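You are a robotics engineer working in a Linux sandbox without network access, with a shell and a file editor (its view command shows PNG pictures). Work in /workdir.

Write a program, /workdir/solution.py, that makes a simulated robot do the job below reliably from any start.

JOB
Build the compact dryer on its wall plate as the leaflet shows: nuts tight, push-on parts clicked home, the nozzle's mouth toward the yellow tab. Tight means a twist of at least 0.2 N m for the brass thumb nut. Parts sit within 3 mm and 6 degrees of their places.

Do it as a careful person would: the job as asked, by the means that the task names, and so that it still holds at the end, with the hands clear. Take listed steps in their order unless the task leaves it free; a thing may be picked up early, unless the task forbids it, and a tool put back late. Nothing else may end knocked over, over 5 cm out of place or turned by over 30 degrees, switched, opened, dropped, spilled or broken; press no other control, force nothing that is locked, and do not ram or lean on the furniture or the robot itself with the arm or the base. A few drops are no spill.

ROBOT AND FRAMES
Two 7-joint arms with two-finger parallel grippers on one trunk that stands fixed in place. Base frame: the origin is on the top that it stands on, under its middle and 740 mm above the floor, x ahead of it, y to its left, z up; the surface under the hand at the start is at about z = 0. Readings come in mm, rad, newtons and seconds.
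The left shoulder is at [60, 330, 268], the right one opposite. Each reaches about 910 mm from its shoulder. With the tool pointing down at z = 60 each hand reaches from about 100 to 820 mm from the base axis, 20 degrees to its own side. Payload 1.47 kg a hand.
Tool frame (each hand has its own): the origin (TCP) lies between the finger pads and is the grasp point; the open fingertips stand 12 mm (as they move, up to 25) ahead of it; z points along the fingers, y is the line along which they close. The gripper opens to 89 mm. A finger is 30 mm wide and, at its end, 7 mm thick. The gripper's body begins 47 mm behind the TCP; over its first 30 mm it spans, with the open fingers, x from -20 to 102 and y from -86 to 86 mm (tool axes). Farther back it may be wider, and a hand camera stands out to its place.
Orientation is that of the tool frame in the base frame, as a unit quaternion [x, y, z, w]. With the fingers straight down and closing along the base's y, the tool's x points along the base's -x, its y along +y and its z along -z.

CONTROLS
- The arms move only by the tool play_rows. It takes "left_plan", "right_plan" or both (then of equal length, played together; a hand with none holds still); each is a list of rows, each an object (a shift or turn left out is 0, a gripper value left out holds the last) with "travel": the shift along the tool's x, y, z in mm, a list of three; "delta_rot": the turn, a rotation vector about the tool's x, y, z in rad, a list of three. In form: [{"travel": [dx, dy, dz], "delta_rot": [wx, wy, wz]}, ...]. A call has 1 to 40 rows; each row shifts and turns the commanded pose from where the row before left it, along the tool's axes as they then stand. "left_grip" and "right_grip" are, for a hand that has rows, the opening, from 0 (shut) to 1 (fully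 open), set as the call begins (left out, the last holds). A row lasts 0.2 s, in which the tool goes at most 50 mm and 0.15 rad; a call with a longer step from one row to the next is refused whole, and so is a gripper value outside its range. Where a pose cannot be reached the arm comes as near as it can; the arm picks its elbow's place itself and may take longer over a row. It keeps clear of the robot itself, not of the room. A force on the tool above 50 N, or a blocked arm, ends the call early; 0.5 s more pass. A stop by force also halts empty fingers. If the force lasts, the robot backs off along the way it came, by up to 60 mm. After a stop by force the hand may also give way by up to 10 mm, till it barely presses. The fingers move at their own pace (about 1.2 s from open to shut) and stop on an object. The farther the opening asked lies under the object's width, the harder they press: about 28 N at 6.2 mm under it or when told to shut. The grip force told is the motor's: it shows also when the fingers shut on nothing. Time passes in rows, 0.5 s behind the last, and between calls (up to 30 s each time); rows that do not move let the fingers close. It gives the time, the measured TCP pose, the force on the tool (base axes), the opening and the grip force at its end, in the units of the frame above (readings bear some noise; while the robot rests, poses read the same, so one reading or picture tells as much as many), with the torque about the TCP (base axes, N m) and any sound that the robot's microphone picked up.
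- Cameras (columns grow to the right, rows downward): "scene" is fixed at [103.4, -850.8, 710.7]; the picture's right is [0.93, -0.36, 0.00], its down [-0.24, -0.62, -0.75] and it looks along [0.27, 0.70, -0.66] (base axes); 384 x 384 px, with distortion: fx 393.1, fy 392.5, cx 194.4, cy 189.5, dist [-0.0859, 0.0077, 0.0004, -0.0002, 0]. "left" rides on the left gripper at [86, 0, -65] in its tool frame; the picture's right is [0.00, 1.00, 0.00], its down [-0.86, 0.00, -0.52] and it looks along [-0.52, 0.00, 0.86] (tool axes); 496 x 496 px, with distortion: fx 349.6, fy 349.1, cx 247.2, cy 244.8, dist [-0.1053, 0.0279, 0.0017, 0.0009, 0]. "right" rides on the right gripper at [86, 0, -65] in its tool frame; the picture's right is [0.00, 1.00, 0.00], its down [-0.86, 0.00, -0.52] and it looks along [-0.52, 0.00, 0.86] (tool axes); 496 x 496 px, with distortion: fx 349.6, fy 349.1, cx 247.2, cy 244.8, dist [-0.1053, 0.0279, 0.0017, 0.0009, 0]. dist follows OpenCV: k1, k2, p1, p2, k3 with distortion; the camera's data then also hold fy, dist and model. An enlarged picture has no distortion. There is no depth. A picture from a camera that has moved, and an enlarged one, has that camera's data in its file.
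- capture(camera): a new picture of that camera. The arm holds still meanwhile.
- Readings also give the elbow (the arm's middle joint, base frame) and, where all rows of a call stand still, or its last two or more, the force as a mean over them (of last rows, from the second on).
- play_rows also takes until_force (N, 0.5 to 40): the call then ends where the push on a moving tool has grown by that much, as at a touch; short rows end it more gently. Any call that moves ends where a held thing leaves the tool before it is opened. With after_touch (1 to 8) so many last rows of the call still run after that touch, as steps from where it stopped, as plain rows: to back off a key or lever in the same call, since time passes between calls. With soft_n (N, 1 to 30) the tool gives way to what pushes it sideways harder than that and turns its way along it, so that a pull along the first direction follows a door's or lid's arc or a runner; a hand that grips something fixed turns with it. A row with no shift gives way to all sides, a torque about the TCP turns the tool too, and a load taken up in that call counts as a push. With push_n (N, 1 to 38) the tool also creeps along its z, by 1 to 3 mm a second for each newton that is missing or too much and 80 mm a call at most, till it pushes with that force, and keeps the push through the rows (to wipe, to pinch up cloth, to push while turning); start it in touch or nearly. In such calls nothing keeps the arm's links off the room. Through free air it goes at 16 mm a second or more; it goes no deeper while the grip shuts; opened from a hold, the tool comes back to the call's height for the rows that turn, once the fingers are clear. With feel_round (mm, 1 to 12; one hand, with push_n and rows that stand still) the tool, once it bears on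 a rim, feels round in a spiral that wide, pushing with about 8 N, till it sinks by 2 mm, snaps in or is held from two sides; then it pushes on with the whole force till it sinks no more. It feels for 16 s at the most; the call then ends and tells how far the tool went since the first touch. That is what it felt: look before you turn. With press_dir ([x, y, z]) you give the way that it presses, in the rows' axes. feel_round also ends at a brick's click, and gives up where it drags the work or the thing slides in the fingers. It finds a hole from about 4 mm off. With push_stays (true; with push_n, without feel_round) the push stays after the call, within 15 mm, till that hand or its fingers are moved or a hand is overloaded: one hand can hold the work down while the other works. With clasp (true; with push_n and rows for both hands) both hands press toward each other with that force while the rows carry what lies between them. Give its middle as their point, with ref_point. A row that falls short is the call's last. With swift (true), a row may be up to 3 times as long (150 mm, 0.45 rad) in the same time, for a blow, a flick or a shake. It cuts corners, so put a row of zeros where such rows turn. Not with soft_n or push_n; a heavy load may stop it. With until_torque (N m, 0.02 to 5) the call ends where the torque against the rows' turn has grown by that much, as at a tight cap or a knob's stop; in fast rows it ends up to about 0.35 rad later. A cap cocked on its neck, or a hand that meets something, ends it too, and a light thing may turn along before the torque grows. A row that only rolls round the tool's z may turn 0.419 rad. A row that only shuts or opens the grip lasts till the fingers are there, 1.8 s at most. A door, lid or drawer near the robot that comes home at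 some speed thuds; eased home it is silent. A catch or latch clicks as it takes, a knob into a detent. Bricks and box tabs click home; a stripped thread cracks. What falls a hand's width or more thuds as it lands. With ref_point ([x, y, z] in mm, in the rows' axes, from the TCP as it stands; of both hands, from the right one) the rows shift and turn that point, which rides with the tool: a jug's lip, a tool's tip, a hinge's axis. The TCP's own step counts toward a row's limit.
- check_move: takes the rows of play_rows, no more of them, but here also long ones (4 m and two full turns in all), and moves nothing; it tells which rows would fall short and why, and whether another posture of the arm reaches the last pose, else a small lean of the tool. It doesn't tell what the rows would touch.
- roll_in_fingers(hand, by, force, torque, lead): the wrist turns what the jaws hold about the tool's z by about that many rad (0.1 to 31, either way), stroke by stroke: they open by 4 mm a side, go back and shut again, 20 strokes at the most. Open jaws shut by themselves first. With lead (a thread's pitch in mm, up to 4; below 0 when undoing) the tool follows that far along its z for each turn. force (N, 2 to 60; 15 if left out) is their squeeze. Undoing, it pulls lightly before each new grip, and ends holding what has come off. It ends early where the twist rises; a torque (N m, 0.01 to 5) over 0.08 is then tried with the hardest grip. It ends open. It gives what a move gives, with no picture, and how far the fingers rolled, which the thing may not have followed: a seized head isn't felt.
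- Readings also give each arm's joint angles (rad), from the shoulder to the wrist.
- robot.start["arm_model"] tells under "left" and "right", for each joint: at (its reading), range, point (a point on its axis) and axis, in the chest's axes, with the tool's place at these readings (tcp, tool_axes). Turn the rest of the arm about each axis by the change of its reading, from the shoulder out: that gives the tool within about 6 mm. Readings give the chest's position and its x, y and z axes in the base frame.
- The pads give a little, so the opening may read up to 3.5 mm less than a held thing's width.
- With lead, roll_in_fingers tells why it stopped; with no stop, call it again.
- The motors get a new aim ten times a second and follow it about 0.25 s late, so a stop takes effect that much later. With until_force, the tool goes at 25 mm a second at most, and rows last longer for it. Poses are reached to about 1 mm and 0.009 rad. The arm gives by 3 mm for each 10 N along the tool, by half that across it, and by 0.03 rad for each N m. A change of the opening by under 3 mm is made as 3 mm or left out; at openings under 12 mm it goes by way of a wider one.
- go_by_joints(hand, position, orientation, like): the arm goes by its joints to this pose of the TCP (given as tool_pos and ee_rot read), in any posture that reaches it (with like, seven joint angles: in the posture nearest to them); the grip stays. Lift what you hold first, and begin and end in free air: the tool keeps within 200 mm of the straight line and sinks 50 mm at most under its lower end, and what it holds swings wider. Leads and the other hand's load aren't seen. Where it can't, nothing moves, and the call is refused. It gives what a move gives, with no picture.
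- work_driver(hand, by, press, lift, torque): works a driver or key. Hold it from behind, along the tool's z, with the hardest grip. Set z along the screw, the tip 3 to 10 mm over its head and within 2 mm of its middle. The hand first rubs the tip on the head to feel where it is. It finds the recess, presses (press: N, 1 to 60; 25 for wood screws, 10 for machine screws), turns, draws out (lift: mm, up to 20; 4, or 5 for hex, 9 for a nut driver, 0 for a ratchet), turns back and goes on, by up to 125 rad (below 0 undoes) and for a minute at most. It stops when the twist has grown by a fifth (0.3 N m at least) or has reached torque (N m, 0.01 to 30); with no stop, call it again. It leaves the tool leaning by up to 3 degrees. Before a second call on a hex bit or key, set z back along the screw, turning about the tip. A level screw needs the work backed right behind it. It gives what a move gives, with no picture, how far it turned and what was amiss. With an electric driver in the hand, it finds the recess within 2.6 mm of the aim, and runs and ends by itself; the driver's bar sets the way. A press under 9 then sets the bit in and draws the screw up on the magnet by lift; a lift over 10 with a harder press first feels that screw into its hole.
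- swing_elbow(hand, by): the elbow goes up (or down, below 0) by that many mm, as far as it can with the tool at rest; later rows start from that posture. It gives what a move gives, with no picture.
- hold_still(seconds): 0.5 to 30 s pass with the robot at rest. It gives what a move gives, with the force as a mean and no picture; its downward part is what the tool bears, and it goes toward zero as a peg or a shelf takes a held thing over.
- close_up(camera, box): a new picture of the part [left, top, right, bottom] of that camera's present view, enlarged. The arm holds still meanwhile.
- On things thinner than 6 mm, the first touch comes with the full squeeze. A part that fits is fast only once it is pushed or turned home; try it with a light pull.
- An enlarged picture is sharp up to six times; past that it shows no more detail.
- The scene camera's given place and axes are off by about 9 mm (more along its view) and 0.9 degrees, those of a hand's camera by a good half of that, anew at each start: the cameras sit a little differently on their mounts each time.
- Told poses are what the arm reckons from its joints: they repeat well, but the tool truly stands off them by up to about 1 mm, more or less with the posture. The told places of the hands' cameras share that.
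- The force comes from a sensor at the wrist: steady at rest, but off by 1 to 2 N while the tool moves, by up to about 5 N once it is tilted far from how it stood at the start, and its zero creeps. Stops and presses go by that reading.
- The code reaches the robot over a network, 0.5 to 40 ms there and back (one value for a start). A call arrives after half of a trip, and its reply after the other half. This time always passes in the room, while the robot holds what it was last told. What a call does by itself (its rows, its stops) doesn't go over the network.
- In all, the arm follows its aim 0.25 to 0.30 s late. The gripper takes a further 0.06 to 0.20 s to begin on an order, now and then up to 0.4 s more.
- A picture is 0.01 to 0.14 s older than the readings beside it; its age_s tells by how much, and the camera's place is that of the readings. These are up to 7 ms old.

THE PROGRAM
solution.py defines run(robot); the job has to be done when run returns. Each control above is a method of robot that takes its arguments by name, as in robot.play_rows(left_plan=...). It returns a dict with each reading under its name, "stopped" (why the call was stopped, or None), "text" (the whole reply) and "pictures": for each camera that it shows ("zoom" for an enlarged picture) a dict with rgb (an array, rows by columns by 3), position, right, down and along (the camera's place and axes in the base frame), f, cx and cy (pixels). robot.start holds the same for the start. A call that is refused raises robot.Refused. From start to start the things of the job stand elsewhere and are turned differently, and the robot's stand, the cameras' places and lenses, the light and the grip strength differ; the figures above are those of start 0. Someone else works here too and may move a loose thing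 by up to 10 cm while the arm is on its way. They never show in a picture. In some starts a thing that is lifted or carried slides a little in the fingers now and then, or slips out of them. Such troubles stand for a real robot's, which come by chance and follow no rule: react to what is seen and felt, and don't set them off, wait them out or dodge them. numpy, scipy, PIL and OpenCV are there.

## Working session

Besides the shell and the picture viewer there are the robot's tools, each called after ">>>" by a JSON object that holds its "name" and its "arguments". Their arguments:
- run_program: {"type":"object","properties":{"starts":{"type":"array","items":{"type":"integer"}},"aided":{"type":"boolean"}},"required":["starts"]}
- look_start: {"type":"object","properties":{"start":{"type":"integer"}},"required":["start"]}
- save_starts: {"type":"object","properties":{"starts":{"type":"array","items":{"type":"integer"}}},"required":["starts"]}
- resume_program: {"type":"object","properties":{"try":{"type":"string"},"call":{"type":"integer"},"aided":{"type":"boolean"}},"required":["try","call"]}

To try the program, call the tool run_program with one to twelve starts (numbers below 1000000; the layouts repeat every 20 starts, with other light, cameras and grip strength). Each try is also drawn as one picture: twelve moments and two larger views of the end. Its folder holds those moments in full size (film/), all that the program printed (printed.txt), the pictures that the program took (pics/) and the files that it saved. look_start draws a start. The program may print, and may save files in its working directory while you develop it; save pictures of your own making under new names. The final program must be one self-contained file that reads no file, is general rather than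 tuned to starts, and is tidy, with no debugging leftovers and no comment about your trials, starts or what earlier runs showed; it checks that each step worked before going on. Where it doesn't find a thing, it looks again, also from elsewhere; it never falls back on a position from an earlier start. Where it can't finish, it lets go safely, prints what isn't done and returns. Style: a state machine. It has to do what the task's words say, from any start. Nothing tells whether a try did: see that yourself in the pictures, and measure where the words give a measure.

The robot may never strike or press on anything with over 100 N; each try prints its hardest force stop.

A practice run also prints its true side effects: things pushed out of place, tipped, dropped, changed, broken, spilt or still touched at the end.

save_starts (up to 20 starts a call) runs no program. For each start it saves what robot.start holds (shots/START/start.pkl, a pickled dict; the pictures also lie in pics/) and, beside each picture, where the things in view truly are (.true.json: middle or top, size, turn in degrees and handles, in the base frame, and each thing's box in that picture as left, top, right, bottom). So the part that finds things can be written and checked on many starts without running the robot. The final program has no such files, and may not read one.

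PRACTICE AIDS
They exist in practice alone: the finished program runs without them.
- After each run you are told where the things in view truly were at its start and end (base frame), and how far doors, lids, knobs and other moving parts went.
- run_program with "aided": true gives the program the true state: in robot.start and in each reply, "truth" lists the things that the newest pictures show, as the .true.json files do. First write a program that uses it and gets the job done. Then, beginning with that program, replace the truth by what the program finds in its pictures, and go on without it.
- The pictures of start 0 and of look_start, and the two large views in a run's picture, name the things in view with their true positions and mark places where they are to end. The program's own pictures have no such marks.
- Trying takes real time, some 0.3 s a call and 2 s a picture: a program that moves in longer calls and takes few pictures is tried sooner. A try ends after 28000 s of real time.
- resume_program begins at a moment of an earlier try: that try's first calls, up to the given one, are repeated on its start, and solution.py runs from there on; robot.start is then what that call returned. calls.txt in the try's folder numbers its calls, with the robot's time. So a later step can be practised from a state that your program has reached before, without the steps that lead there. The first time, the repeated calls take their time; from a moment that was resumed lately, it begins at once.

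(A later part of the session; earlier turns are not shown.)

```bash
cd /workdir; cat src/g_plan.py
```

```text
# ---------------------------------------------------------------------------
# Choosing the next move for a part
# ---------------------------------------------------------------------------

HOVER = 65.0
NEAR = 130.0
DRAG = 90.0
LEANS = (0, -10, -20, 20, -35, 35, 55, 65)
THINKING_TIME = 15.0


class Transfer:
    """One arm takes a part with one grip, and puts it down at the goal: its seat, or a free spot of the table."""

    def __init__(self, arm, part, grip, width, opening, goal, final):
        self.arm, self.part, self.grip, self.width = arm, part, grip, width
        self.opening, self.goal, self.final = opening, goal, final
        self.origin, self.tries = part.pose, 0

    def carrying(self, start, held, room, levels=ALL_LEVELS):
        """The route on which the tool, from the start on, carries the part to just above the goal. Else None.

        A leaning tool first draws back the way that it came, where the part has room for that.
        """
        arm, load = self.arm, place(held, self.part.skin)
        above = shift(z=SLIDE + 5 + self.part.entry * self.final) @ self.goal @ invert(held)
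        drawn = [shift(z=5) @ start @ shift(z=-back) for back in np.linspace(8, HOVER, 5)]
        if start[2, 2] > -0.98 and all(room.clear(place(pose, arm.hull(self.width, load)), 2) for pose in drawn):
            onward = arm.route(drawn[-1], above, room, self.width, load, levels)
            return onward and drawn + onward
        return arm.route(start, above, room, self.width, load, levels)

    def planned_route(self, pose, room, levels=ALL_LEVELS):
        """That route for the part picked up at this pose just as planned."""
        return self.carrying(pose @ self.grip, invert(self.grip), room, levels)


class Planner:
    """Lists the transfers that bring a part nearer to its seat, best first."""

    def __init__(self, arms, part, seat, room, free_spots):
        self.arms, self.part, self.seat, self.room, self.free_spots = arms, part, seat, room, free_spots
        self.rated, self.deadline = {}, 0.0

    def rate(self, arm, tool, opening):
        """How good a tool pose is for closing or opening the fingers at, or None if it won't do."""
        key = arm.side, round(opening), (tool.round(2) + 0.0).tobytes()
        if key not in self.rated:
            self.rated[key] = None
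            _, reach, _, roll = arm.chain.describe(tool)[:4]
            wrist = place(tool, [(0, 0, -220), (0, 0, -220 - HOVER)])[:, :2]
            from_other_arm = np.linalg.norm(wrist - arm.chain.base * (1, -1), axis=1).min()
            if abs(roll) < 160 and reach < 800 and from_other_arm > 182:
                way = [tool @ shift(z=-back) for back in (0, 15, 35, HOVER)]
                clearance = self.room.clearance(np.vstack([place(pose, arm.hull(opening)) for pose in way]))
                if clearance and arm.reaches(way[::3], self.room):
                    strains = roll / 90, max(abs(reach - 420) - 130, 0) / 50, max(240 - from_other_arm, 0) / 20
                    self.rated[key] = min(clearance, 12) - np.square(strains).sum()
        return self.rated[key]

    def pick(self, arm, pose, grips):
        """The first of the grips that the arm can take with the part at this pose: (rating, grip, width, opening)."""
        for place_in_line, (grip, width) in enumerate(grips):
            for spare in (26, 12, 7):
                opening = min(width + spare, FULL_OPENING)
                rating = self.rate(arm, pose @ grip, opening)
                if rating is not None:
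                    return rating + spare / 10 - place_in_line - 4 * self.blind(pose, grip), grip, width, opening
        return None

    def blind(self, pose, grip):
        """From how many of two places on the way to this grip something would hide the part from the camera."""
        eyes = [(pose @ grip @ shift(z=-back) @ CAMERA)[:3, 3] for back in (0, HOVER)]
        return sum(not self.room.clear(np.linspace(place(pose, self.part.centre), eye, 50)[3:], 4) for eye in eyes)

    def to_seat(self, pose):
        part, found = self.part, []
        seats = [self.seat @ turn(Z, yaw) for yaw in range(0, 360, part.period)]
        for arm in self.arms:
            picks = [self.pick(arm, pose, [one]) for one in part.top_grips(part.holds)]
            for rating, grip, width, opening in filter(None, picks):
                ratings = [self.rate(arm, seat @ grip, width + 8) for seat in seats]
                ends = [(end, seat) for end, seat in zip(ratings, seats) if end is not None]
                if ends:
                    end, seat = max(ends, key=lambda entry: entry[0])
                    found.append((rating + end, Transfer(arm, part, grip, width, opening, seat, True)))
        return [transfer for _, transfer in sorted(found, key=lambda entry: -entry[0])]

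    def grips(self, pose, righting):
        """Ways to hold the part at this pose and put it down nearer to upright (if righting) or as it is.

        Each is a list of grips, the deepest first; the direction in the part that then points up; and its merit.
        Where the wrist can't lean far enough, the part is set on its edge, and tips the rest of the way by itself.
        """
        part, up = self.part, pose[2, :3]
        if part.period == 360 and up[2] > 0.8:
            top_grips = part.top_grips(part.holds + part.spare_holds)
            for (grip, width), lean in itertools.product(top_grips, (0, -15, 15, -30, 30)):
                if not righting and (abs(lean) < 20 or width > 50):
                    yield [(shift(z=abs(lean) / 4) @ grip @ turn(Y, lean), width)], Z, -abs(lean) / 5
            return
        plain = part.period < 360 and part.at_rest(pose)
        asides = (0, -9, 9) if part.period < 360 else (0, -9, 9, -17, 17)
        shorts = (0, 3.5) if plain and righting else (0, 3.5, 7, 10, 13, 16, 19)
        for (across, squares), lean in itertools.product(part.pinches(up), LEANS):
            if abs(across @ up) > (0.05 if plain else 0.75):
                continue
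            along = spin(across * np.radians(lean)) @ unit((up @ across) * across - up)
            edges = [spin(across * np.radians(-most)) @ -along for most in (-35, 65)]
            for new_up in squares + edges if righting else [up] if part.at_rest(pose) else squares:
                if not -36 < np.degrees(np.arctan2(np.cross(along, new_up) @ across, -along @ new_up)) < 66:
                    continue
                end = part.settled(unit(new_up + 0.1 * up))
                if end[2] > up[2] + 0.25 if righting else new_up @ up > 0.6:
                    merit = 4 * (along @ up) ** 2 + 3 * end[2] - 5 * (end @ new_up < 0.999) - 60 * (1 - end @ new_up)
                    for aside in asides:
                        grips = (part.grip(across, along, [up, new_up], aside, short) for short in shorts)
                        yield filter(None, grips), new_up, merit - abs(aside) / (1.5 if plain and righting else 3)

    def to_table(self, pose, righting, spots):
        """Transfers to one of the spots that tip the part nearer to upright (if righting) or leave it as it is."""
        part = self.part
        picks = [(self.pick(arm, pose, grips), arm, up, merit)
                 for arm in self.arms for grips, up, merit in self.grips(pose, righting)]
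        picks = sorted((entry for entry in picks if entry[0]), key=lambda entry: -entry[0][0] - entry[3])
        for (_, grip, width, opening), arm, up, _ in picks:
            rest = part.resting(tipping(up, Z))
            goals = []
            for spot in spots:
                roll = arm.chain.describe(shift(*spot) @ rest @ grip)[3]
                goals += [shift(*spot) @ turn(Z, yaw - roll) @ rest for yaw in (0, 40, -40, 90, -90)]
            for goal in goals:
                if time.process_time() > self.deadline:
                    return
                roomy = self.room.clear(place(goal, part.skin) + 2 * Z, 20)
                if roomy and (self.rate(arm, goal @ grip, width + 16) or 0) > 4:
                    yield Transfer(arm, part, grip, width, opening, goal, False)

    def leads_on(self, goal, levels):
        """Whether the part can be taken further from this pose."""
        goal, spots = self.part.nearest_rest(goal), [goal[:3, 3] * (1, 1, 0), *self.free_spots[:3]]
        onward = self.to_seat(goal) if goal[2, 2] > 0.5 else self.to_table(goal, True, spots)
        return any(transfer.planned_route(goal, self.room, levels) for transfer in itertools.islice(onward, 5))

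    def transfers(self):
        pose, here = self.part.pose, self.part.middle() * (1, 1, 0)
        if pose[2, 2] > 0.98:
            yield from self.to_seat(pose)
        elsewhere = sorted((spot for spot in self.free_spots if np.linalg.norm(spot - here) > 30),
                           key=lambda spot: np.linalg.norm(spot - here))
        for levels, righting in itertools.product((LOW_LEVELS, ALL_LEVELS), (True, False)):
            taken, unsure, may_stay = set(), {}, righting or not self.part.at_rest(pose)
            self.deadline = time.process_time() + THINKING_TIME
            for transfer in self.to_table(pose, righting, [here] * may_stay + elsewhere):
                key = transfer.arm.side, transfer.grip.tobytes()
                if key not in taken and transfer.planned_route(pose, self.room, levels):
                    if self.leads_on(transfer.goal, levels):
                        taken.add(key)
                        yield transfer
                    elif righting:
                        unsure.setdefault(key, transfer)
            yield from (transfer for key, transfer in unsure.items() if key not in taken)

    def clearings(self, place_to_free):
        """Transfers that only take the part away from a place."""
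        spots = [spot for spot in self.free_spots if np.linalg.norm(spot - place_to_free) > NEAR + 30]
        self.deadline = time.process_time() + THINKING_TIME
        return self.to_table(self.part.pose, False, spots)

    def drags(self, arm):
        """Ways to draw the part into the open with the shut fingertips on its top, best first: (rating, tool, way)."""
        body, middle, found = place(self.part.pose, self.part.fine_skin), self.part.middle() * (1, 1, 0), []
        top = body[body[:, 2] > body[:, 2].max() - 1]
        rim = top[np.unique((top @ circle(1, 0, count=8).T).argmax(0))]
        points = np.vstack([top.mean(0)] + [share * rim + (1 - share) * top.mean(0) for share in (0.4, 0.7)])
        ways = [way for way in circle(DRAG, 0, count=16)
                if all(self.room.clear(body + share * way + 3 * Z, 2) for share in np.linspace(0.25, 1, 6))]
        if ways and self.free_spots:
            way = min(ways, key=lambda way: np.linalg.norm(middle + way - self.free_spots, axis=1).min())
            for bearing, lean, roll in itertools.product(range(0, 360, 30), (0, 20, 32, 45), (0, 90, 180, 270)):
                axes = turn(Z, bearing) @ turn(Y, lean) @ DOWN @ turn(Z, roll)
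                hand = place(axes, arm.hull(0))
                tip = hand[hand[:, 2] < hand[:, 2].min() + 0.5].mean(0)
                for point in points:
                    tool, tipsy = shift(*point - tip) @ axes, max(0, (point - top.mean(0)) @ unit(way))
                    rating = self.rate(arm, tool, 0)
                    if rating is not None and self.rate(arm, shift(*way) @ tool, 0) is not None:
                        found.append((rating - lean / 20 - tipsy, tool, way))
        return best_first(found)
```

```bash
cd /workdir; cat src/h_job.py | head -340
```

```text
# ---------------------------------------------------------------------------
# What is known of the table, and how the hands look at it
# ---------------------------------------------------------------------------

SURVEY_HEIGHT = 520
SURVEY_SPOTS = [(340, 165), (340, -165), (340, 495), (340, -495), (200, 0), (500, 330), (500, -330), (480, 0),
                (220, 560), (220, -560), (480, 600), (480, -600), (230, 200), (230, -200)]
# How far the station reaches to each side of the plate, and how far from its target a hunt looks.
STATION_LEFT, STATION_RIGHT = 460, 550
CLOSE_HUNT, WIDE_HUNT = 20, 125


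class Workplace:
    """The two arms, of which one works while the other waits aside, and the things on the table."""

    def __init__(self, robot):
        self.arms = [Arm(robot, side) for side in ("left", "right")]
        self.body = Thing("robot", robot_shape([arm.chain.base for arm in self.arms]))
        self.body.pose = np.eye(4)
        self.plate, self.leaflet = Assembly("wall plate", plate_shape()), Thing("leaflet", leaflet_shape())
        self.parts = dryer_parts()
        self.bare = set()
        self.plate_seen_by = None

    def things(self, *ignored):
        return [(thing.shape, thing.pose) for thing in (self.body, self.plate, self.leaflet, *self.parts)
                if thing.pose is not None and thing not in ignored]

    def room(self, *ignored):
        return Room(self.things(*ignored))

    def missing(self, surety=0.0):
        """The loose parts whose place isn't known, or not that surely."""
        return [part for part in self.parts if not part.fitted and (part.pose is None or part.surety < surety)]

    def free_spots(self, part):
        """Bare spots of the table within easy reach, those with the most room for the part first."""
        room, middle, rated = self.room(part), self.plate.pose[:3, 3], []
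        distances = cv2.distanceTransform(np.uint8(room.heights(2) < 2), cv2.DIST_L2, 3)
        for cell in self.bare:
            spot = np.array([*cell, 0.0])
            reach = min(np.linalg.norm(spot[:2] - arm.chain.base) for arm in self.arms)
            if 170 < spot[0] < 480 and reach > 255 and np.linalg.norm(spot - middle) < 400:
                space = distances[tuple((spot[:2] - Room.CORNER).astype(int))]
                rated.append((min(space, 130) - 0.1 * np.linalg.norm(spot - middle), space, spot))
        spots = []
        for _, space, spot in sorted(rated, key=lambda entry: -entry[0]):
            if space > 50 and len(spots) < 10 and all(np.linalg.norm(spot - other) > 60 for other in spots):
                spots.append(spot)
        return spots

    def travel(self, arm, goal, room, then=()):
        """Bring an empty hand to the goal, the other one out of its way first. Tells whether that could be done."""
        if self.arm.cramped():
            self.arm.unwind()
        poses = arm.route(arm.aim, goal, room)
        if poses is None:
            return False
        if arm is not self.arm and not self.arm.parked:
            self.park()
        self.arm = arm
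        return arm.travel(poses, then)

    def park(self):
        arm = self.arm
        if not self.travel(arm, arm.chain.aside, self.room()) or abs(arm.joints[2]) > 1 or arm.cramped():
            arm.unwind()
        arm.parked = True

    def visit(self, target, distance, slant, rolls=(0, 60, -60, 120, -120)):
        """Bring a hand's camera to look at the target. Tells whether that could be done."""
        target, room = np.asarray(target, float), self.room()
        effort = {arm: np.linalg.norm(target[:2] - arm.chain.base) - 120 * (arm is self.arm) for arm in self.arms}
        for arm, roll in itertools.product(sorted(self.arms, key=effort.get), rolls):
            facing = heading(target[:2] - arm.chain.base) + 180 + roll
            if self.travel(arm, viewpoint(target, distance, slant, facing), room):
                if arm.width < FULL_OPENING - 5:
                    arm.grip(FULL_OPENING)
                return True
        return False

    def overview(self):
        """A wide picture from the working hand, and its colours."""
        view = self.arm.look()
        if view.wood is None:
            view.wood = self.arm.wood = wood_colour(view)
        return view, colour_map(view)

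    def close_look(self, thing, pose, margin=10):
        corners = place(pose, thing.shape.corners())
        around = brick(*zip(corners.min(0) - margin, corners.max(0) + margin))
        return self.arm.look(around, self.things(thing))

    def note_bare_table(self, view, labels):
        cells = np.array([(x, y, 0) for x in range(100, 600, 20) for y in range(-800, 801, 20)])
        pixels = view.project(cells)
        cells, pixels = cells[view.contains(pixels)], pixels[view.contains(pixels)].astype(int)
        space = cv2.distanceTransform(np.uint8(labels == 0), cv2.DIST_L2, 3)[pixels[:, 1], pixels[:, 0]]
        self.bare.update((x, y) for x, y, _ in cells[space * view.eye[2] / view.focal > 35])

    def forget_moved_parts(self, view, labels):
        """Give up the places of the parts that should be in the picture, but where it shows bare table."""
        for part in self.parts:
            if part.pose is not None and view.contains(view.project(part.middle()), 20):
                outline = silhouette(view, [(part.shape, part.pose)])
                if np.mean(labels[outline] == 0) > 0.8:
                    log("moved?", part.name)  #DEV
                    part.last_seen, part.pose = part.middle(), None

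    def look_for_parts(self, strictly):
        """Take a wide picture, and try the missing parts, resting as usual, on each patch that nothing accounts for.

        Returns the patches that are left, each as a part that it may be and its place.
        """
        view, labels = self.overview()
        self.note_bare_table(view, labels)
        self.forget_moved_parts(view, labels)
        left = []
        for spot in spots(view, labels, self.things()):
            middle = view.on_level(spot.pixel, 0.4 * min(spot.girth, 140)) * (1, 1, 0)
            likely = [part for part in self.missing(CERTAIN) if 0.5 < spot.girth / part.girth < 1.65
                      and spot.share(part.colours) > 0.6 and spot.share(part.colours[:1]) > 0.15]
            on_station = middle[0] > 0 and -STATION_RIGHT < middle[1] - self.plate.pose[1, 3] < STATION_LEFT
            if likely and spot.stands_alone and np.linalg.norm(middle - self.plate.pose[:3, 3]) < 700:
                size = max(part.size for part in likely) * 0.7 + 10
                close = self.arm.look(middle + brick((-size, size), (-size, size), (0, 40)), self.things())
                fits = []
                for part in sorted(likely, key=lambda part: part.pose is not None):
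                    pose, agreed = locate(part.shape, [close], part.rests, middle)
                    fits.append((part.belief(close, pose, agreed), pose, part))
                    show("rec", close, [(part.shape, pose)])  #DEV
                belief, pose, part = best_first(fits)[0]
                needed = PLAUSIBLE if on_station and not strictly else CERTAIN
                if belief > (needed if part.pose is None else max(needed, part.surety)):
                    part.pose, part.surety = pose, belief
                elif on_station:
                    left += [(part, middle + 25 * Z, CLOSE_HUNT) for part in likely]
        return left

    def hiding_places(self):
        """For each lost part, the places near where it was last seen at which other things might hide it."""
        middle = place(self.plate.pose, 25 * Z)
        for part in self.missing():
            if part.last_seen is not None:
                distance = np.linalg.norm((part.last_seen - middle)[:2])
                if distance < 280:
                    yield part, middle, WIDE_HUNT
                if distance > 120:
                    yield part, part.last_seen * (1, 1, 0) + 25 * Z, WIDE_HUNT

    def look_round(self, target, box, distance):
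        """Pictures of the box from above and from the two sides from which the least of the target is hidden."""
        def hidden(roll):
            facing = heading(target[:2] - self.arm.chain.base) + 180 + roll
            eye = (viewpoint(target, distance, 24, facing) @ CAMERA)[:3, 3]
            points = target + 8 * BALL + 6 * Z
            return sum(shape.hides(place(invert(pose), points), place(invert(pose), eye)).sum()
                       for shape, pose in self.things())

        views, rolls = [], [0, 60, -60, 120, -120]
        for slant in (0, 24, 24):
            if self.visit(target, distance, slant, rolls):
                views.append(self.arm.look(box, self.things()))
            taken = self.arm.chain.describe(self.arm.pose)[3] if slant else np.inf
            rolls = sorted((roll for roll in range(-135, 136, 15) if abs(roll - taken) > 70),
                           key=lambda roll: hidden(roll) + abs(abs(roll) - 75) / 30)
        return views

    def hunt(self, part, target, spread):
        """Look for a part that may lie any way within spread of the target; a wide hunt leads to a close one."""
        wide = spread > CLOSE_HUNT
        reach = spread + part.size / 2
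        heights = np.arange(25, self.plate.shape.corners()[:, 2].max() + part.size / 2, 55) if wide else target[2:]
        middles = [np.r_[target[:2], height] for height in heights]
        box = brick(*zip(target[:2] - reach, target[:2] + reach), (heights[0] - 25, heights[-1] + 10))
        views = self.look_round(np.mean(middles, axis=0), box, 260 + spread)
        if len(views) < 2:
            return
        if wide and np.linalg.norm((target - self.plate.pose[:3, 3])[:2]) < 50 and not part.hides_plate:
            self.sight_plate(views)
        views = [view.searched_for(coloured(colour_map(view), part.colours), self.things()) for view in views]
        keep_hunt(self, part, views, middles, spread)  #DEV
        pose, merit = locate_anyhow(part, views, middles, spread)
        log("hunted", part.name, merit, place(pose, part.centre), pose[:3, 2], part.at_rest(pose))  #DEV
        for view in views: show("hunt", view, [(part.shape, pose)])  #DEV
        if wide and merit > 0.4:
            self.hunt(part, place(pose, part.centre), CLOSE_HUNT)
        elif merit > 0.62:
            part.pose = fit(part.shape, views, part.nearest_rest(pose))[0] if part.at_rest(pose) else pose

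    def sight_plate(self, views, in_front=()):
        """Find the plate again, with all that is fitted on it, in these pictures (the widest one first)."""
        plate = self.plate
        for view in views:
            view.blockers[1:] = [*in_front, *self.things(plate, self.body, self.leaflet)]
        plate.pose = shift(z=-plate.pose[2, 3]) @ plate.pose
        pose, agreed = track(plate.shape, views, plate.pose, 4, NEARBY)
        if agreed < 0.5:
            guesses = [plate.pose @ turn(Z, yaw) for yaw in range(-10, 11)]
            ranked = best_first(scan(plate.shape, views[0], guesses, 1.2, 25))
            fits = [track(plate.shape, views, guess, 4, 2 * NEARBY) for _, guess in ranked[:3]]
            pose, agreed = max([(pose, agreed), *fits], key=lambda entry: entry[1])
        if agreed < 0.7:
            pose, agreed = settle(plate.shape, views, (pose, agreed), NEARBY)
        log("base", agreed, (pose - plate.pose)[:3, 3], heading(pose[:3, 0]), pose[:3, 3])  #DEV
        for view in views: show("base", view, [(plate.shape, pose)])  #DEV
        self.plate_seen_by = self.arm if agreed > 0.42 else None
        if self.plate_seen_by is None:
            raise Setback("the plate is not where it was")
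        plate.pose = pose


# ---------------------------------------------------------------------------
# The job, as a state machine: each state is a method that returns the next state
# ---------------------------------------------------------------------------

PATIENCE = 40
# Roll from the arm's own heading, slant and distance.
CALIBRATION_VIEWS = [(0, 10, 400), (-60, 34, 290), (-130, 18, 270), (60, 36, 340), (130, 22, 280), (90, 20, 260),
                     (-90, 20, 300), (30, 30, 280)]
NUT_TORQUE, NUT_PITCH = 0.3, 1.0
# A push-on part that is this near to its place is in its socket, resting on the catch.
CATCH = 6.5


class Job(Workplace):
    def __init__(self, robot):
        super().__init__(robot)
        self.part, self.transfer, self.held, self.stroke = None, None, None, None
        self.failed_picks, self.uncalibrated = [], list(self.arms)
        self.patience, self.trouble = PATIENCE, None

    def run(self):
        """Each pick and each setback costs patience, and each fitted part restores it."""
        state = self.start
        while state:
            log("STATE", state.__name__, self.part and self.part.name)  #DEV
            try:
                state = state()
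            except Setback as setback:
                log("SETBACK", setback)  #DEV
                self.patience, self.trouble = self.patience - 2, setback
                state = self.recover if self.patience > -8 else self.report

    def belief_needed(self):
        """After a few setbacks with one part, a poorer picture of it has to do."""
        return PLAUSIBLE if self.patience > PATIENCE - 12 else DOUBTFUL

    # -- getting to know the table

    def start(self):
        for arm in self.arms:
            arm.rise(380)
        for arm in reversed(self.arms):
            arm.unwind()
        return self.find_plate

    def find_plate(self):
        plate = self.plate
        for spot in ([] if plate.pose is None else [plate.pose[:2, 3]]) + SURVEY_SPOTS:
            if self.visit((*spot, 0), SURVEY_HEIGHT, 0):
                view, labels = self.overview()
                for patch in spots(view, labels, self.things(plate)):
                    if 120 < patch.girth < 260:
                        pose, agreed = locate(plate.shape, [view], [(np.eye(4), 360)], view.on_level(patch.pixel, 0))
                        log("plate", agreed, pose[:3, 3])  #DEV
                        if agreed > 0.48 and view.contains(view.project(pose[:3, 3]), 60):
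                            plate.pose, self.plate_seen_by = pose, self.arm
                            return self.find_leaflet if self.leaflet.pose is None else self.calibrate_cameras
        raise Setback("the plate was not found")

    def find_leaflet(self):
        """The leaflet stands behind the plate; it is the one thing tall enough to be in a hand's way."""
        leaflet = self.leaflet
        leaflet.pose = behind = self.plate.pose @ shift(x=180)
        for aside in (0, 120, -120):
            if self.visit(place(behind, (-130, aside, 0)), SURVEY_HEIGHT, 0):
                view = self.arm.look()
                guesses = [behind @ turn(Z, yaw) for yaw in range(-12, 13)]
                pose = max(scan(leaflet.shape, view, guesses, 3.0, 110), key=lambda entry: entry[0])[1]
                pose = fit(leaflet.shape, [view], pose, reaches=(8, 5, 3))[0]
                agreed = Match(view, leaflet.shape, pose, 5).weights.mean()
                log("leaflet", agreed, place(pose, leaflet.centre), heading(pose[:3, 0]))  #DEV
                show("leaf", view, [(leaflet.shape, pose)])  #DEV
                if agreed > 0.6:
                    leaflet.pose = pose
                    break
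        return self.calibrate_cameras

    def calibrate_cameras(self):
        """Find how each hand's camera sits on its mount, from a few views of the plate."""
        middle = place(self.plate.pose, (0, 0, 20))
        around = place(self.plate.pose, brick((-108, 108), (-108, 108), (0, 30)))
        for arm in sorted(self.uncalibrated, key=lambda arm: arm is not self.arm):
            views, room = [], self.room()
            for roll, slant, distance in CALIBRATION_VIEWS:
                facing = heading(middle[:2] - arm.chain.base) + 180 + roll
                if len(views) < 5 and self.travel(arm, viewpoint(middle, distance, slant, facing), room):
                    views.append(arm.look(around))
                    if arm.wood is None:
                        self.overview()
            if len(views) < 3:
                raise Setback(f"the {arm.side} hand can't see the plate from enough sides")
            pose, mount = calibrate(self.plate.shape, views, self.plate.pose)
            log("calibrated", arm.side, [round(agreement(self.plate.shape, [view], pose), 2) for view in views], pose[:3, 3], heading(pose[:3, 0]), mount[:3, 3], np.degrees(rotvec_of(mount)))  #DEV
            if min(agreement(self.plate.shape, [view], pose) for view in views) < 0.4:
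                self.plate_seen_by = None
                raise Setback("the views of the plate don't agree")
            self.plate.pose, arm.mount = pose, mount
            self.uncalibrated.remove(arm)
        return self.survey

    def survey(self):
        """Look over the table till every part is found: first where a lost one was last seen, then everywhere."""
        if self.plate_seen_by is None:
            return self.find_plate
        if self.uncalibrated:
            return self.calibrate_cameras
        last_seen = [part.last_seen[:2] for part in self.missing() if part.last_seen is not None]
        nearest_first = sorted(SURVEY_SPOTS[:4], key=lambda spot: -spot[1] * self.arm.chain.base[1])
        slant, roll = (0, 0) if self.patience > PATIENCE - 8 else (15, 60 - 40 * (self.patience % 4))
        strictly, hunted = bool(last_seen) or self.patience < PATIENCE - 1, []
        for spot in last_seen + nearest_first + SURVEY_SPOTS[4:]:
            sought = self.missing(CERTAIN if tuple(spot) in nearest_first else 0)
            if sought and self.visit((*spot, 0), SURVEY_HEIGHT, slant, (roll, 0, 60, -60, 120, -120)):
                for part, target, spread in [*self.look_for_parts(strictly), *self.hiding_places()]:
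                    again = any(other is part and np.linalg.norm(target - there) < 30 for other, there in hunted)
                    if strictly and part.pose is None and not again and len(hunted) < 8:
                        hunted.append((part, target))
                        self.hunt(part, target, spread)
        for part in self.parts:
            part.surety = 1.0
        if self.patience == PATIENCE: log("missing", [part.name for part in self.missing()]); checkpoint(self)  #DEV
        return self.choose

    # -- taking a part

    def choose(self):
```

```bash
cd /workdir; cat src/h_job.py | tail -n +341
```

```text
        """Bring a hand over the next part of the leaflet, or over a part that is in the way of that one."""
        self.transfer, self.patience = None, self.patience - 1
        due, *later = [part for part in self.parts if not part.fitted] or [None]
        if due is None or self.patience < 0:
            return self.finish
        self.part = due
        if due.pose is None:
            raise Setback(f"the {due.name} was not found")
        near = sorted((np.linalg.norm(place(part.pose, part.skin) - due.middle(), axis=1).min(), index)
                      for index, part in enumerate(later) if part.pose is not None)
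        for part in [due] + [later[index] for distance, index in near if distance < NEAR]:
            planner = Planner(self.arms, part, self.plate.pose @ due.seat, self.room(part), self.free_spots(part))
            transfers = planner.transfers() if part is due else planner.clearings(due.middle())
            for transfer in itertools.islice(transfers, 60):
                if self.approach(transfer, planner.room):
                    self.part, self.transfer = part, transfer
                    self.failed_picks.append((transfer.arm, part.pose @ transfer.grip))
                    log("transfer", part.name, transfer.arm.side, transfer.final, transfer.width, transfer.opening, "pick", transfer.arm.chain.describe(part.pose @ transfer.grip), "put", transfer.arm.chain.describe(transfer.goal @ transfer.grip), transfer.goal[:3, 3])  #DEV
                    return self.inspect
        worth_repeating = self.failed_picks and self.patience > PATIENCE / 2
        self.failed_picks.clear()
        return self.choose if worth_repeating else self.reach_into_corner

    def reach_into_corner(self):
        """Where no grip is to be had, bring the shut fingers over the part; so they may come nearer to the robot."""
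        part = self.part
        planner = Planner(self.arms, part, None, self.room(part), self.free_spots(part))
        for arm in sorted(self.arms, key=lambda arm: np.linalg.norm(part.middle()[:2] - arm.chain.base)):
            width = arm.width
            arm.grip(0)
            for _, tool, way in planner.drags(arm)[:100]:
                if self.travel(arm, tool @ shift(z=-HOVER), self.room(), then=[[tool], [shift(*way) @ tool]]):
                    log("drag", arm.side, arm.chain.describe(tool), way)  #DEV
                    self.stroke = tool, way
                    return self.drag
            arm.grip(width)
        self.lose_sight()
        raise Setback(f"no hand reaches the {part.name}")

    def drag(self):
        """Press lightly on the part's top and draw it into the open."""
        arm, (tool, way) = self.arm, self.stroke
        self.lose_sight()
        arm.move(tool @ shift(z=-10))
        if arm.feel(17 * tool[:3, 2], 3, stride=1.5):
            rows = rows_through(arm.aim, straight(arm.aim, shift(*way) @ arm.aim, 6))
            arm.play(rows, push_n=4, press_dir=(-arm.aim[2, :3]).tolist())
            self.part.last_seen += way
        return self.back_off

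    def approach(self, transfer, room):
        """Bring the hand over the part, if the whole transfer can be done. Tells whether it can."""
        arm, part = transfer.arm, transfer.part
        pick, put = part.pose @ transfer.grip, transfer.goal @ transfer.grip
        if any(arm is other and np.all(np.less(gap(pick, pose), (10, 25))) for other, pose in self.failed_picks):
            return False
        onward = transfer.planned_route(part.pose, room)
        if onward is None:
            return False
        if transfer.final and part.hides_plate and self.plate_seen_by is not arm:
            if not self.travel(arm, shift(z=HOVER) @ put, self.room()):
                return False
            self.sight_plate([arm.look()])
        return self.travel(arm, pick @ shift(z=-HOVER), self.room(), then=[[pick], onward, [put]])

    def inspect(self):
        """See that the part is still there and lies as was thought, and just where."""
        part, before = self.part, self.part.pose
        view = self.close_look(part, before, 15)
        pose, agreed = track(part.shape, [view], before, 5, ON_TABLE if part.at_rest(before) else ASKEW)
        if part.at_rest(before):
            fresh, fresh_agreed = locate(part.shape, [view], part.rests, part.middle() * (1, 1, 0))
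            log("inspect evidence", evidence(part.shape, [view], pose), evidence(part.shape, [view], fresh), gap(pose, fresh))  #DEV
            if evidence(part.shape, [view], fresh) > evidence(part.shape, [view], pose) + 3:
                pose, agreed = fresh, fresh_agreed
        pose = part.nearest_alike(pose, before)
        distance, angle = gap(pose, before)
        log("inspect", distance, angle)  #DEV
        as_thought = distance < 8 and angle < 8
        agreed = max(agreed, fit(part.shape, [view], pose, NEARBY, (2, 1.2, 0.8))[1])
        show("insp", view, [(part.shape, pose)])  #DEV
        if part.belief(view, pose, agreed) < (self.belief_needed() if as_thought else CERTAIN):
            self.lose_sight()
            raise Setback(f"the {part.name} is not where it was")
        part.pose = pose
        return self.grasp if as_thought else self.choose

    def grasp(self):
        arm, part, transfer = self.arm, self.part, self.transfer
        tool = part.pose @ transfer.grip
        arm.move(tool @ shift(z=-40), width=transfer.opening)
        met = arm.feel(tool[:3, 3] - arm.aim[:3, 3], 6)
        view = self.close_look(part, part.pose)
        pose, agreed = max(fit(part.shape, [view], part.pose, NEARBY, (3, 2, 1.2, 0.8)),
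                           track(part.shape, [view], part.pose, 3, NEARBY), key=lambda entry: entry[1])
        if met or part.belief(view, pose, agreed) < DOUBTFUL:
            show("grasp", view, [(part.shape, pose)])  #DEV
            self.lose_sight()
            raise Setback("the fingers met something on their way down" if met else f"the {part.name} has moved")
        log("grasp off", agreed, (invert(arm.pose) @ pose - invert(transfer.grip))[:3, 3])  #DEV
        transfer.origin, pose = part.pose, part.nearest_alike(pose, part.pose)
        arm.grip(max(transfer.width - 12, 0))
        if not self.holding():
            self.lose_sight()
            raise Setback(f"the fingers did not close on the {part.name}")
        self.held, part.pose = part.squared_up(invert(arm.pose) @ pose, invert(transfer.grip), transfer.width), None
        return self.try_pull if transfer.final and gap(pose, transfer.goal)[0] < 8 else self.carry

    def holding(self):
        return -5 < self.arm.width - self.transfer.width < 2.5

    def lose_sight(self):
        self.part.last_seen, self.part.pose = self.part.middle(), None

    def try_pull(self):
        """Lift a part off the plate gently; if it is fast there already, it stays."""
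        low = self.arm.aim
        if self.arm.feel(6 * Z, 5, stride=1) and self.holding():
            self.arm.move(low)
            self.part.fast = True
            return self.tighten if self.part.thread else self.release
        return self.carry

    # -- carrying it

    def carry(self):
        arm, room = self.arm, self.room()
        for lowest in (0, 2, 4):
            if arm.travel(self.transfer.carrying(arm.aim, self.held, room, ALL_LEVELS[lowest:])):
                return self.align if self.transfer.final else self.set_down
        raise Setback(f"there is no way to carry the {self.part.name}")

    def measure_hold(self):
        """See how the part sits in the fingers; returns the picture and how well it bears that out."""
        arm, part = self.arm, self.part
        if not self.holding():
            raise Setback(f"the {part.name} has slipped out of the fingers")
        view = self.close_look(part, arm.pose @ self.held, 14)
        del view.blockers[1:]
        held, agreed = part.in_fingers(view, arm.pose, self.held)
        show("hold", view, [(part.shape, arm.pose @ held)])  #DEV
        if agreed > DOUBTFUL * part.clarity:
            self.held = held
        return view, agreed / part.clarity

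    def set_down(self):
        arm, part, transfer = self.arm, self.part, self.transfer
        self.measure_hold()
        arm.move(shift(z=10) @ transfer.goal @ invert(self.held))
        arm.feel(-20 * Z, 2.5, stride=1.5)
        arm.grip(transfer.width + 16)
        part.pose, self.held = part.nearest_rest(transfer.goal), None
        arm.move(arm.pose @ shift(z=-HOVER))
        return self.survey

    # -- fitting it

    def sight_seat(self, views, in_front=()):
        """Find the plate again; the part's goal follows it."""
        seat = invert(self.plate.pose) @ self.transfer.goal
        self.sight_plate(views, in_front)
        self.transfer.goal = self.plate.pose @ seat

    def align(self):
        """See the held part and what it goes on in the same pictures, and bring it right over its seat."""
        arm, part, transfer = self.arm, self.part, self.transfer
        for _ in range(4):
            view, belief = self.measure_hold()
            if belief < self.belief_needed():
                raise Setback(f"it can't be seen how the {part.name} sits in the fingers")
            if not part.hides_plate:
                self.sight_seat([arm.look(), view], [(part.shape, arm.pose @ self.held)])
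            goal = shift(z=part.entry + 4) @ transfer.goal @ invert(self.held)
            distance, angle = gap(goal, arm.pose)
            arm.move(goal)
            if distance < 3 and angle < 2:
                break
        if part.name in OFFSET: arm.move(shift(*OFFSET[part.name]) @ goal)  #DEV
        return self.insert

    def height_over_seat(self):
        return (self.arm.pose @ self.held - self.transfer.goal)[2, 3]

    def insert(self):
        """Lower the part till it touches; where it stops short, feel round in widening circles."""
        arm, part, transfer = self.arm, self.part, self.transfer
        above, arm.heard_snap = arm.aim, False
        for radius in (0, 0.8, 1.6, 2.4, 3.2):
            if radius:
                arm.wiggle(radius, 6)
            arm.feel(-(self.height_over_seat() + 3) * Z, 4, stride=2)
            log("touch", radius, self.height_over_seat(), arm.force, (arm.pose - above)[:2, 3])  #DEV
            if not self.holding():
                raise Setback(f"the {part.name} has slipped out of the fingers")
            if self.height_over_seat() < part.thread + (CATCH if part.click and radius else 2.8):
                return self.tighten if part.thread else self.push
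        arm.move(shift(z=(above - arm.pose)[2, 3] + 4) @ arm.pose, stride=10)
        transfer.tries += 1
        if transfer.tries > 1 or part.hides_plate:
            self.plate_seen_by = None
            raise Setback(f"the {part.name} did not find its seat")
        return self.align

    def push(self):
        self.arm.feel(-(self.height_over_seat() + 9) * Z, 18 if self.part.click else 10, stride=1.5)
        self.part.fast = self.arm.heard_snap
        log("pushed", self.height_over_seat(), self.arm.force)  #DEV
        return self.release

    def tighten(self):
        """Take the nut afresh, with the wrist's axis on the stud's, and run it down till the twist is reached."""
        arm, part, transfer = self.arm, self.part, self.transfer
        upright = frame((arm.pose @ self.held)[:3, 3], transfer.goal[:3, :3])
        arm.grip(transfer.width + 10)
        part.pose, self.held = upright, None
        arm.move(upright @ transfer.grip)
        for _ in range(5):
            arm.call("roll_in_fingers", hand=arm.side, by=31, force=15, torque=NUT_TORQUE, lead=NUT_PITCH)
            if arm.stopped:
                break
        part.fast = "torque asked" in arm.stopped
        return self.release

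    def release(self):
        arm, part, transfer = self.arm, self.part, self.transfer
        arm.grip(transfer.width + 8)
        part.pose, self.held = transfer.goal, None
        arm.move(shift(z=45) @ arm.pose)
        return self.press if part.click and not part.fast else self.verify

    def press(self):
        """Push the part home with the shut fingers on its top."""
        arm, part, transfer = self.arm, self.part, self.transfer
        top = place(transfer.goal, (0, 0, part.click))
        above = frame(top + (fingertip(0) + 20) * Z, (transfer.goal @ transfer.grip)[:3, :3])
        arm.move(above)
        arm.grip(0)
        for force in (33, 40):
            arm.move(shift(z=-14) @ above)
            arm.feel(-24 * Z, force, stride=1.5)
            log("press", force, arm.pose[2, 3] - fingertip(0) - top[2])  #DEV
            if arm.heard_snap:
                break
        part.fast = arm.heard_snap
        arm.move(shift(z=10) @ above)
        return self.verify

    def verify(self):
        """The part is fitted if it has clicked or taken the twist where it should, and is seen in its seat."""
        arm, part, transfer = self.arm, self.part, self.transfer
        arm.grip(FULL_OPENING)
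        view = arm.look()
        if not part.hides_plate:
            self.sight_seat([view])
        view.blockers[1:] = self.things(part)
        pose, agreed = fit(part.shape, [view], transfer.goal, SEATED, (2.5, 1.6, 1.2, 0.8))
        loose, better = max((fit(part.shape, [view], shift(z=height) @ transfer.goal, ANYHOW, (5, 3, 2, 1.2, 0.8))
                             for height in (0, part.entry / 2, part.entry)), key=lambda entry: entry[1])
        log("verify", agreed, (pose - transfer.goal)[:3, 3], np.degrees(rotvec_of(pose @ invert(transfer.goal))), "loose", better, (loose - transfer.goal)[:3, 3], np.degrees(rotvec_of(loose @ invert(transfer.goal))), part.fast)  #DEV
        show("ver", view, [(part.shape, pose)])  #DEV
        if better > agreed + 0.15:
            pose, agreed = loose, better
        to_centre = shift(*part.centre)
        distance, angle = gap(part.nearest_alike(pose, transfer.goal) @ to_centre, transfer.goal @ to_centre)
        seen_home = agreed > 0.35 and distance < 3.5 and angle < 8
        if not (part.fast if part.click else seen_home and (part.fast or not part.thread)):
            part.last_seen, part.pose = part.middle(), pose if agreed > 0.35 else None
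            raise Setback(f"the {part.name} is not home")
        part.pose, part.fitted = None, True
        self.plate.take_in(part)
        self.patience, self.failed_picks = PATIENCE, []
        checkpoint(self)  #DEV
        return self.choose

    # -- when something went wrong, and the end

    def recover(self):
        """Get clear of whatever is near the fingers; a part that is still held goes back on the table."""
        arm, part = self.arm, self.part
        if self.held is not None:
            arm.grip(max(self.transfer.width - 12, 0))
            if self.holding():
                return self.put_back
            part.last_seen, self.held = place(arm.pose @ self.held, part.centre), None
            self.failed_picks.pop()
        return self.back_off

    def put_back(self):
        arm, part, transfer = self.arm, self.part, self.transfer
        here, room = arm.pose @ self.held, self.room()
        if gap(here, transfer.origin)[0] > 5 and self.patience > -4:
            rest = part.resting(frame(axes=part.nearest_rest(here)[:3, :3]))
            goals = [shift(*spot) @ rest for spot in self.free_spots(part)]
            transfer.final = False
            for transfer.goal in [transfer.origin] + goals if part.at_rest(transfer.origin) else goals:
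                if arm.travel(transfer.carrying(arm.aim, self.held, room)):
                    return self.set_down
        arm.feel(-(place(here, part.skin)[:, 2].min() + 5) * Z, 2.5)
        part.last_seen, self.held = place(arm.pose @ self.held, part.centre), None
        return self.back_off

    def back_off(self):
        """Draw the hand back the way that it points, or else up, or else up and toward its own side."""
        arm = self.arm
        if self.transfer is not None and arm.width < self.transfer.width + 6:
            arm.grip(max(arm.width, self.transfer.width) + 8)
        upright = arm.chain.compose(arm.chain.describe(arm.pose) * (1, 1, 1, 1, 0, 0) + (0, 0, 120, 0, 0, 0))
        outward = shift(60, arm.chain.base[1] / 4) @ upright
        for goal in (arm.pose @ shift(z=-HOVER), shift(z=HOVER) @ arm.pose, upright, outward):
            if arm.pose[2, 3] < 250 and arm.can_follow([straight(arm.pose, goal)]):
                arm.play(rows_through(arm.pose, straight(arm.pose, goal)))
                break
        return self.survey if self.patience > 0 else self.finish

    def finish(self):
        if not self.arm.parked:
            self.park()
        return self.report

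    def report(self):
        undone = [part.name for part in self.parts if not part.fitted]
        print(f"Not fitted: {', '.join(undone)} ({self.trouble})." if undone else "The dryer is built.")


def run(robot):
    robot = Spy(robot)  #DEV
    job = Job(robot)
    resume(job)  #DEV
    job.run()
```

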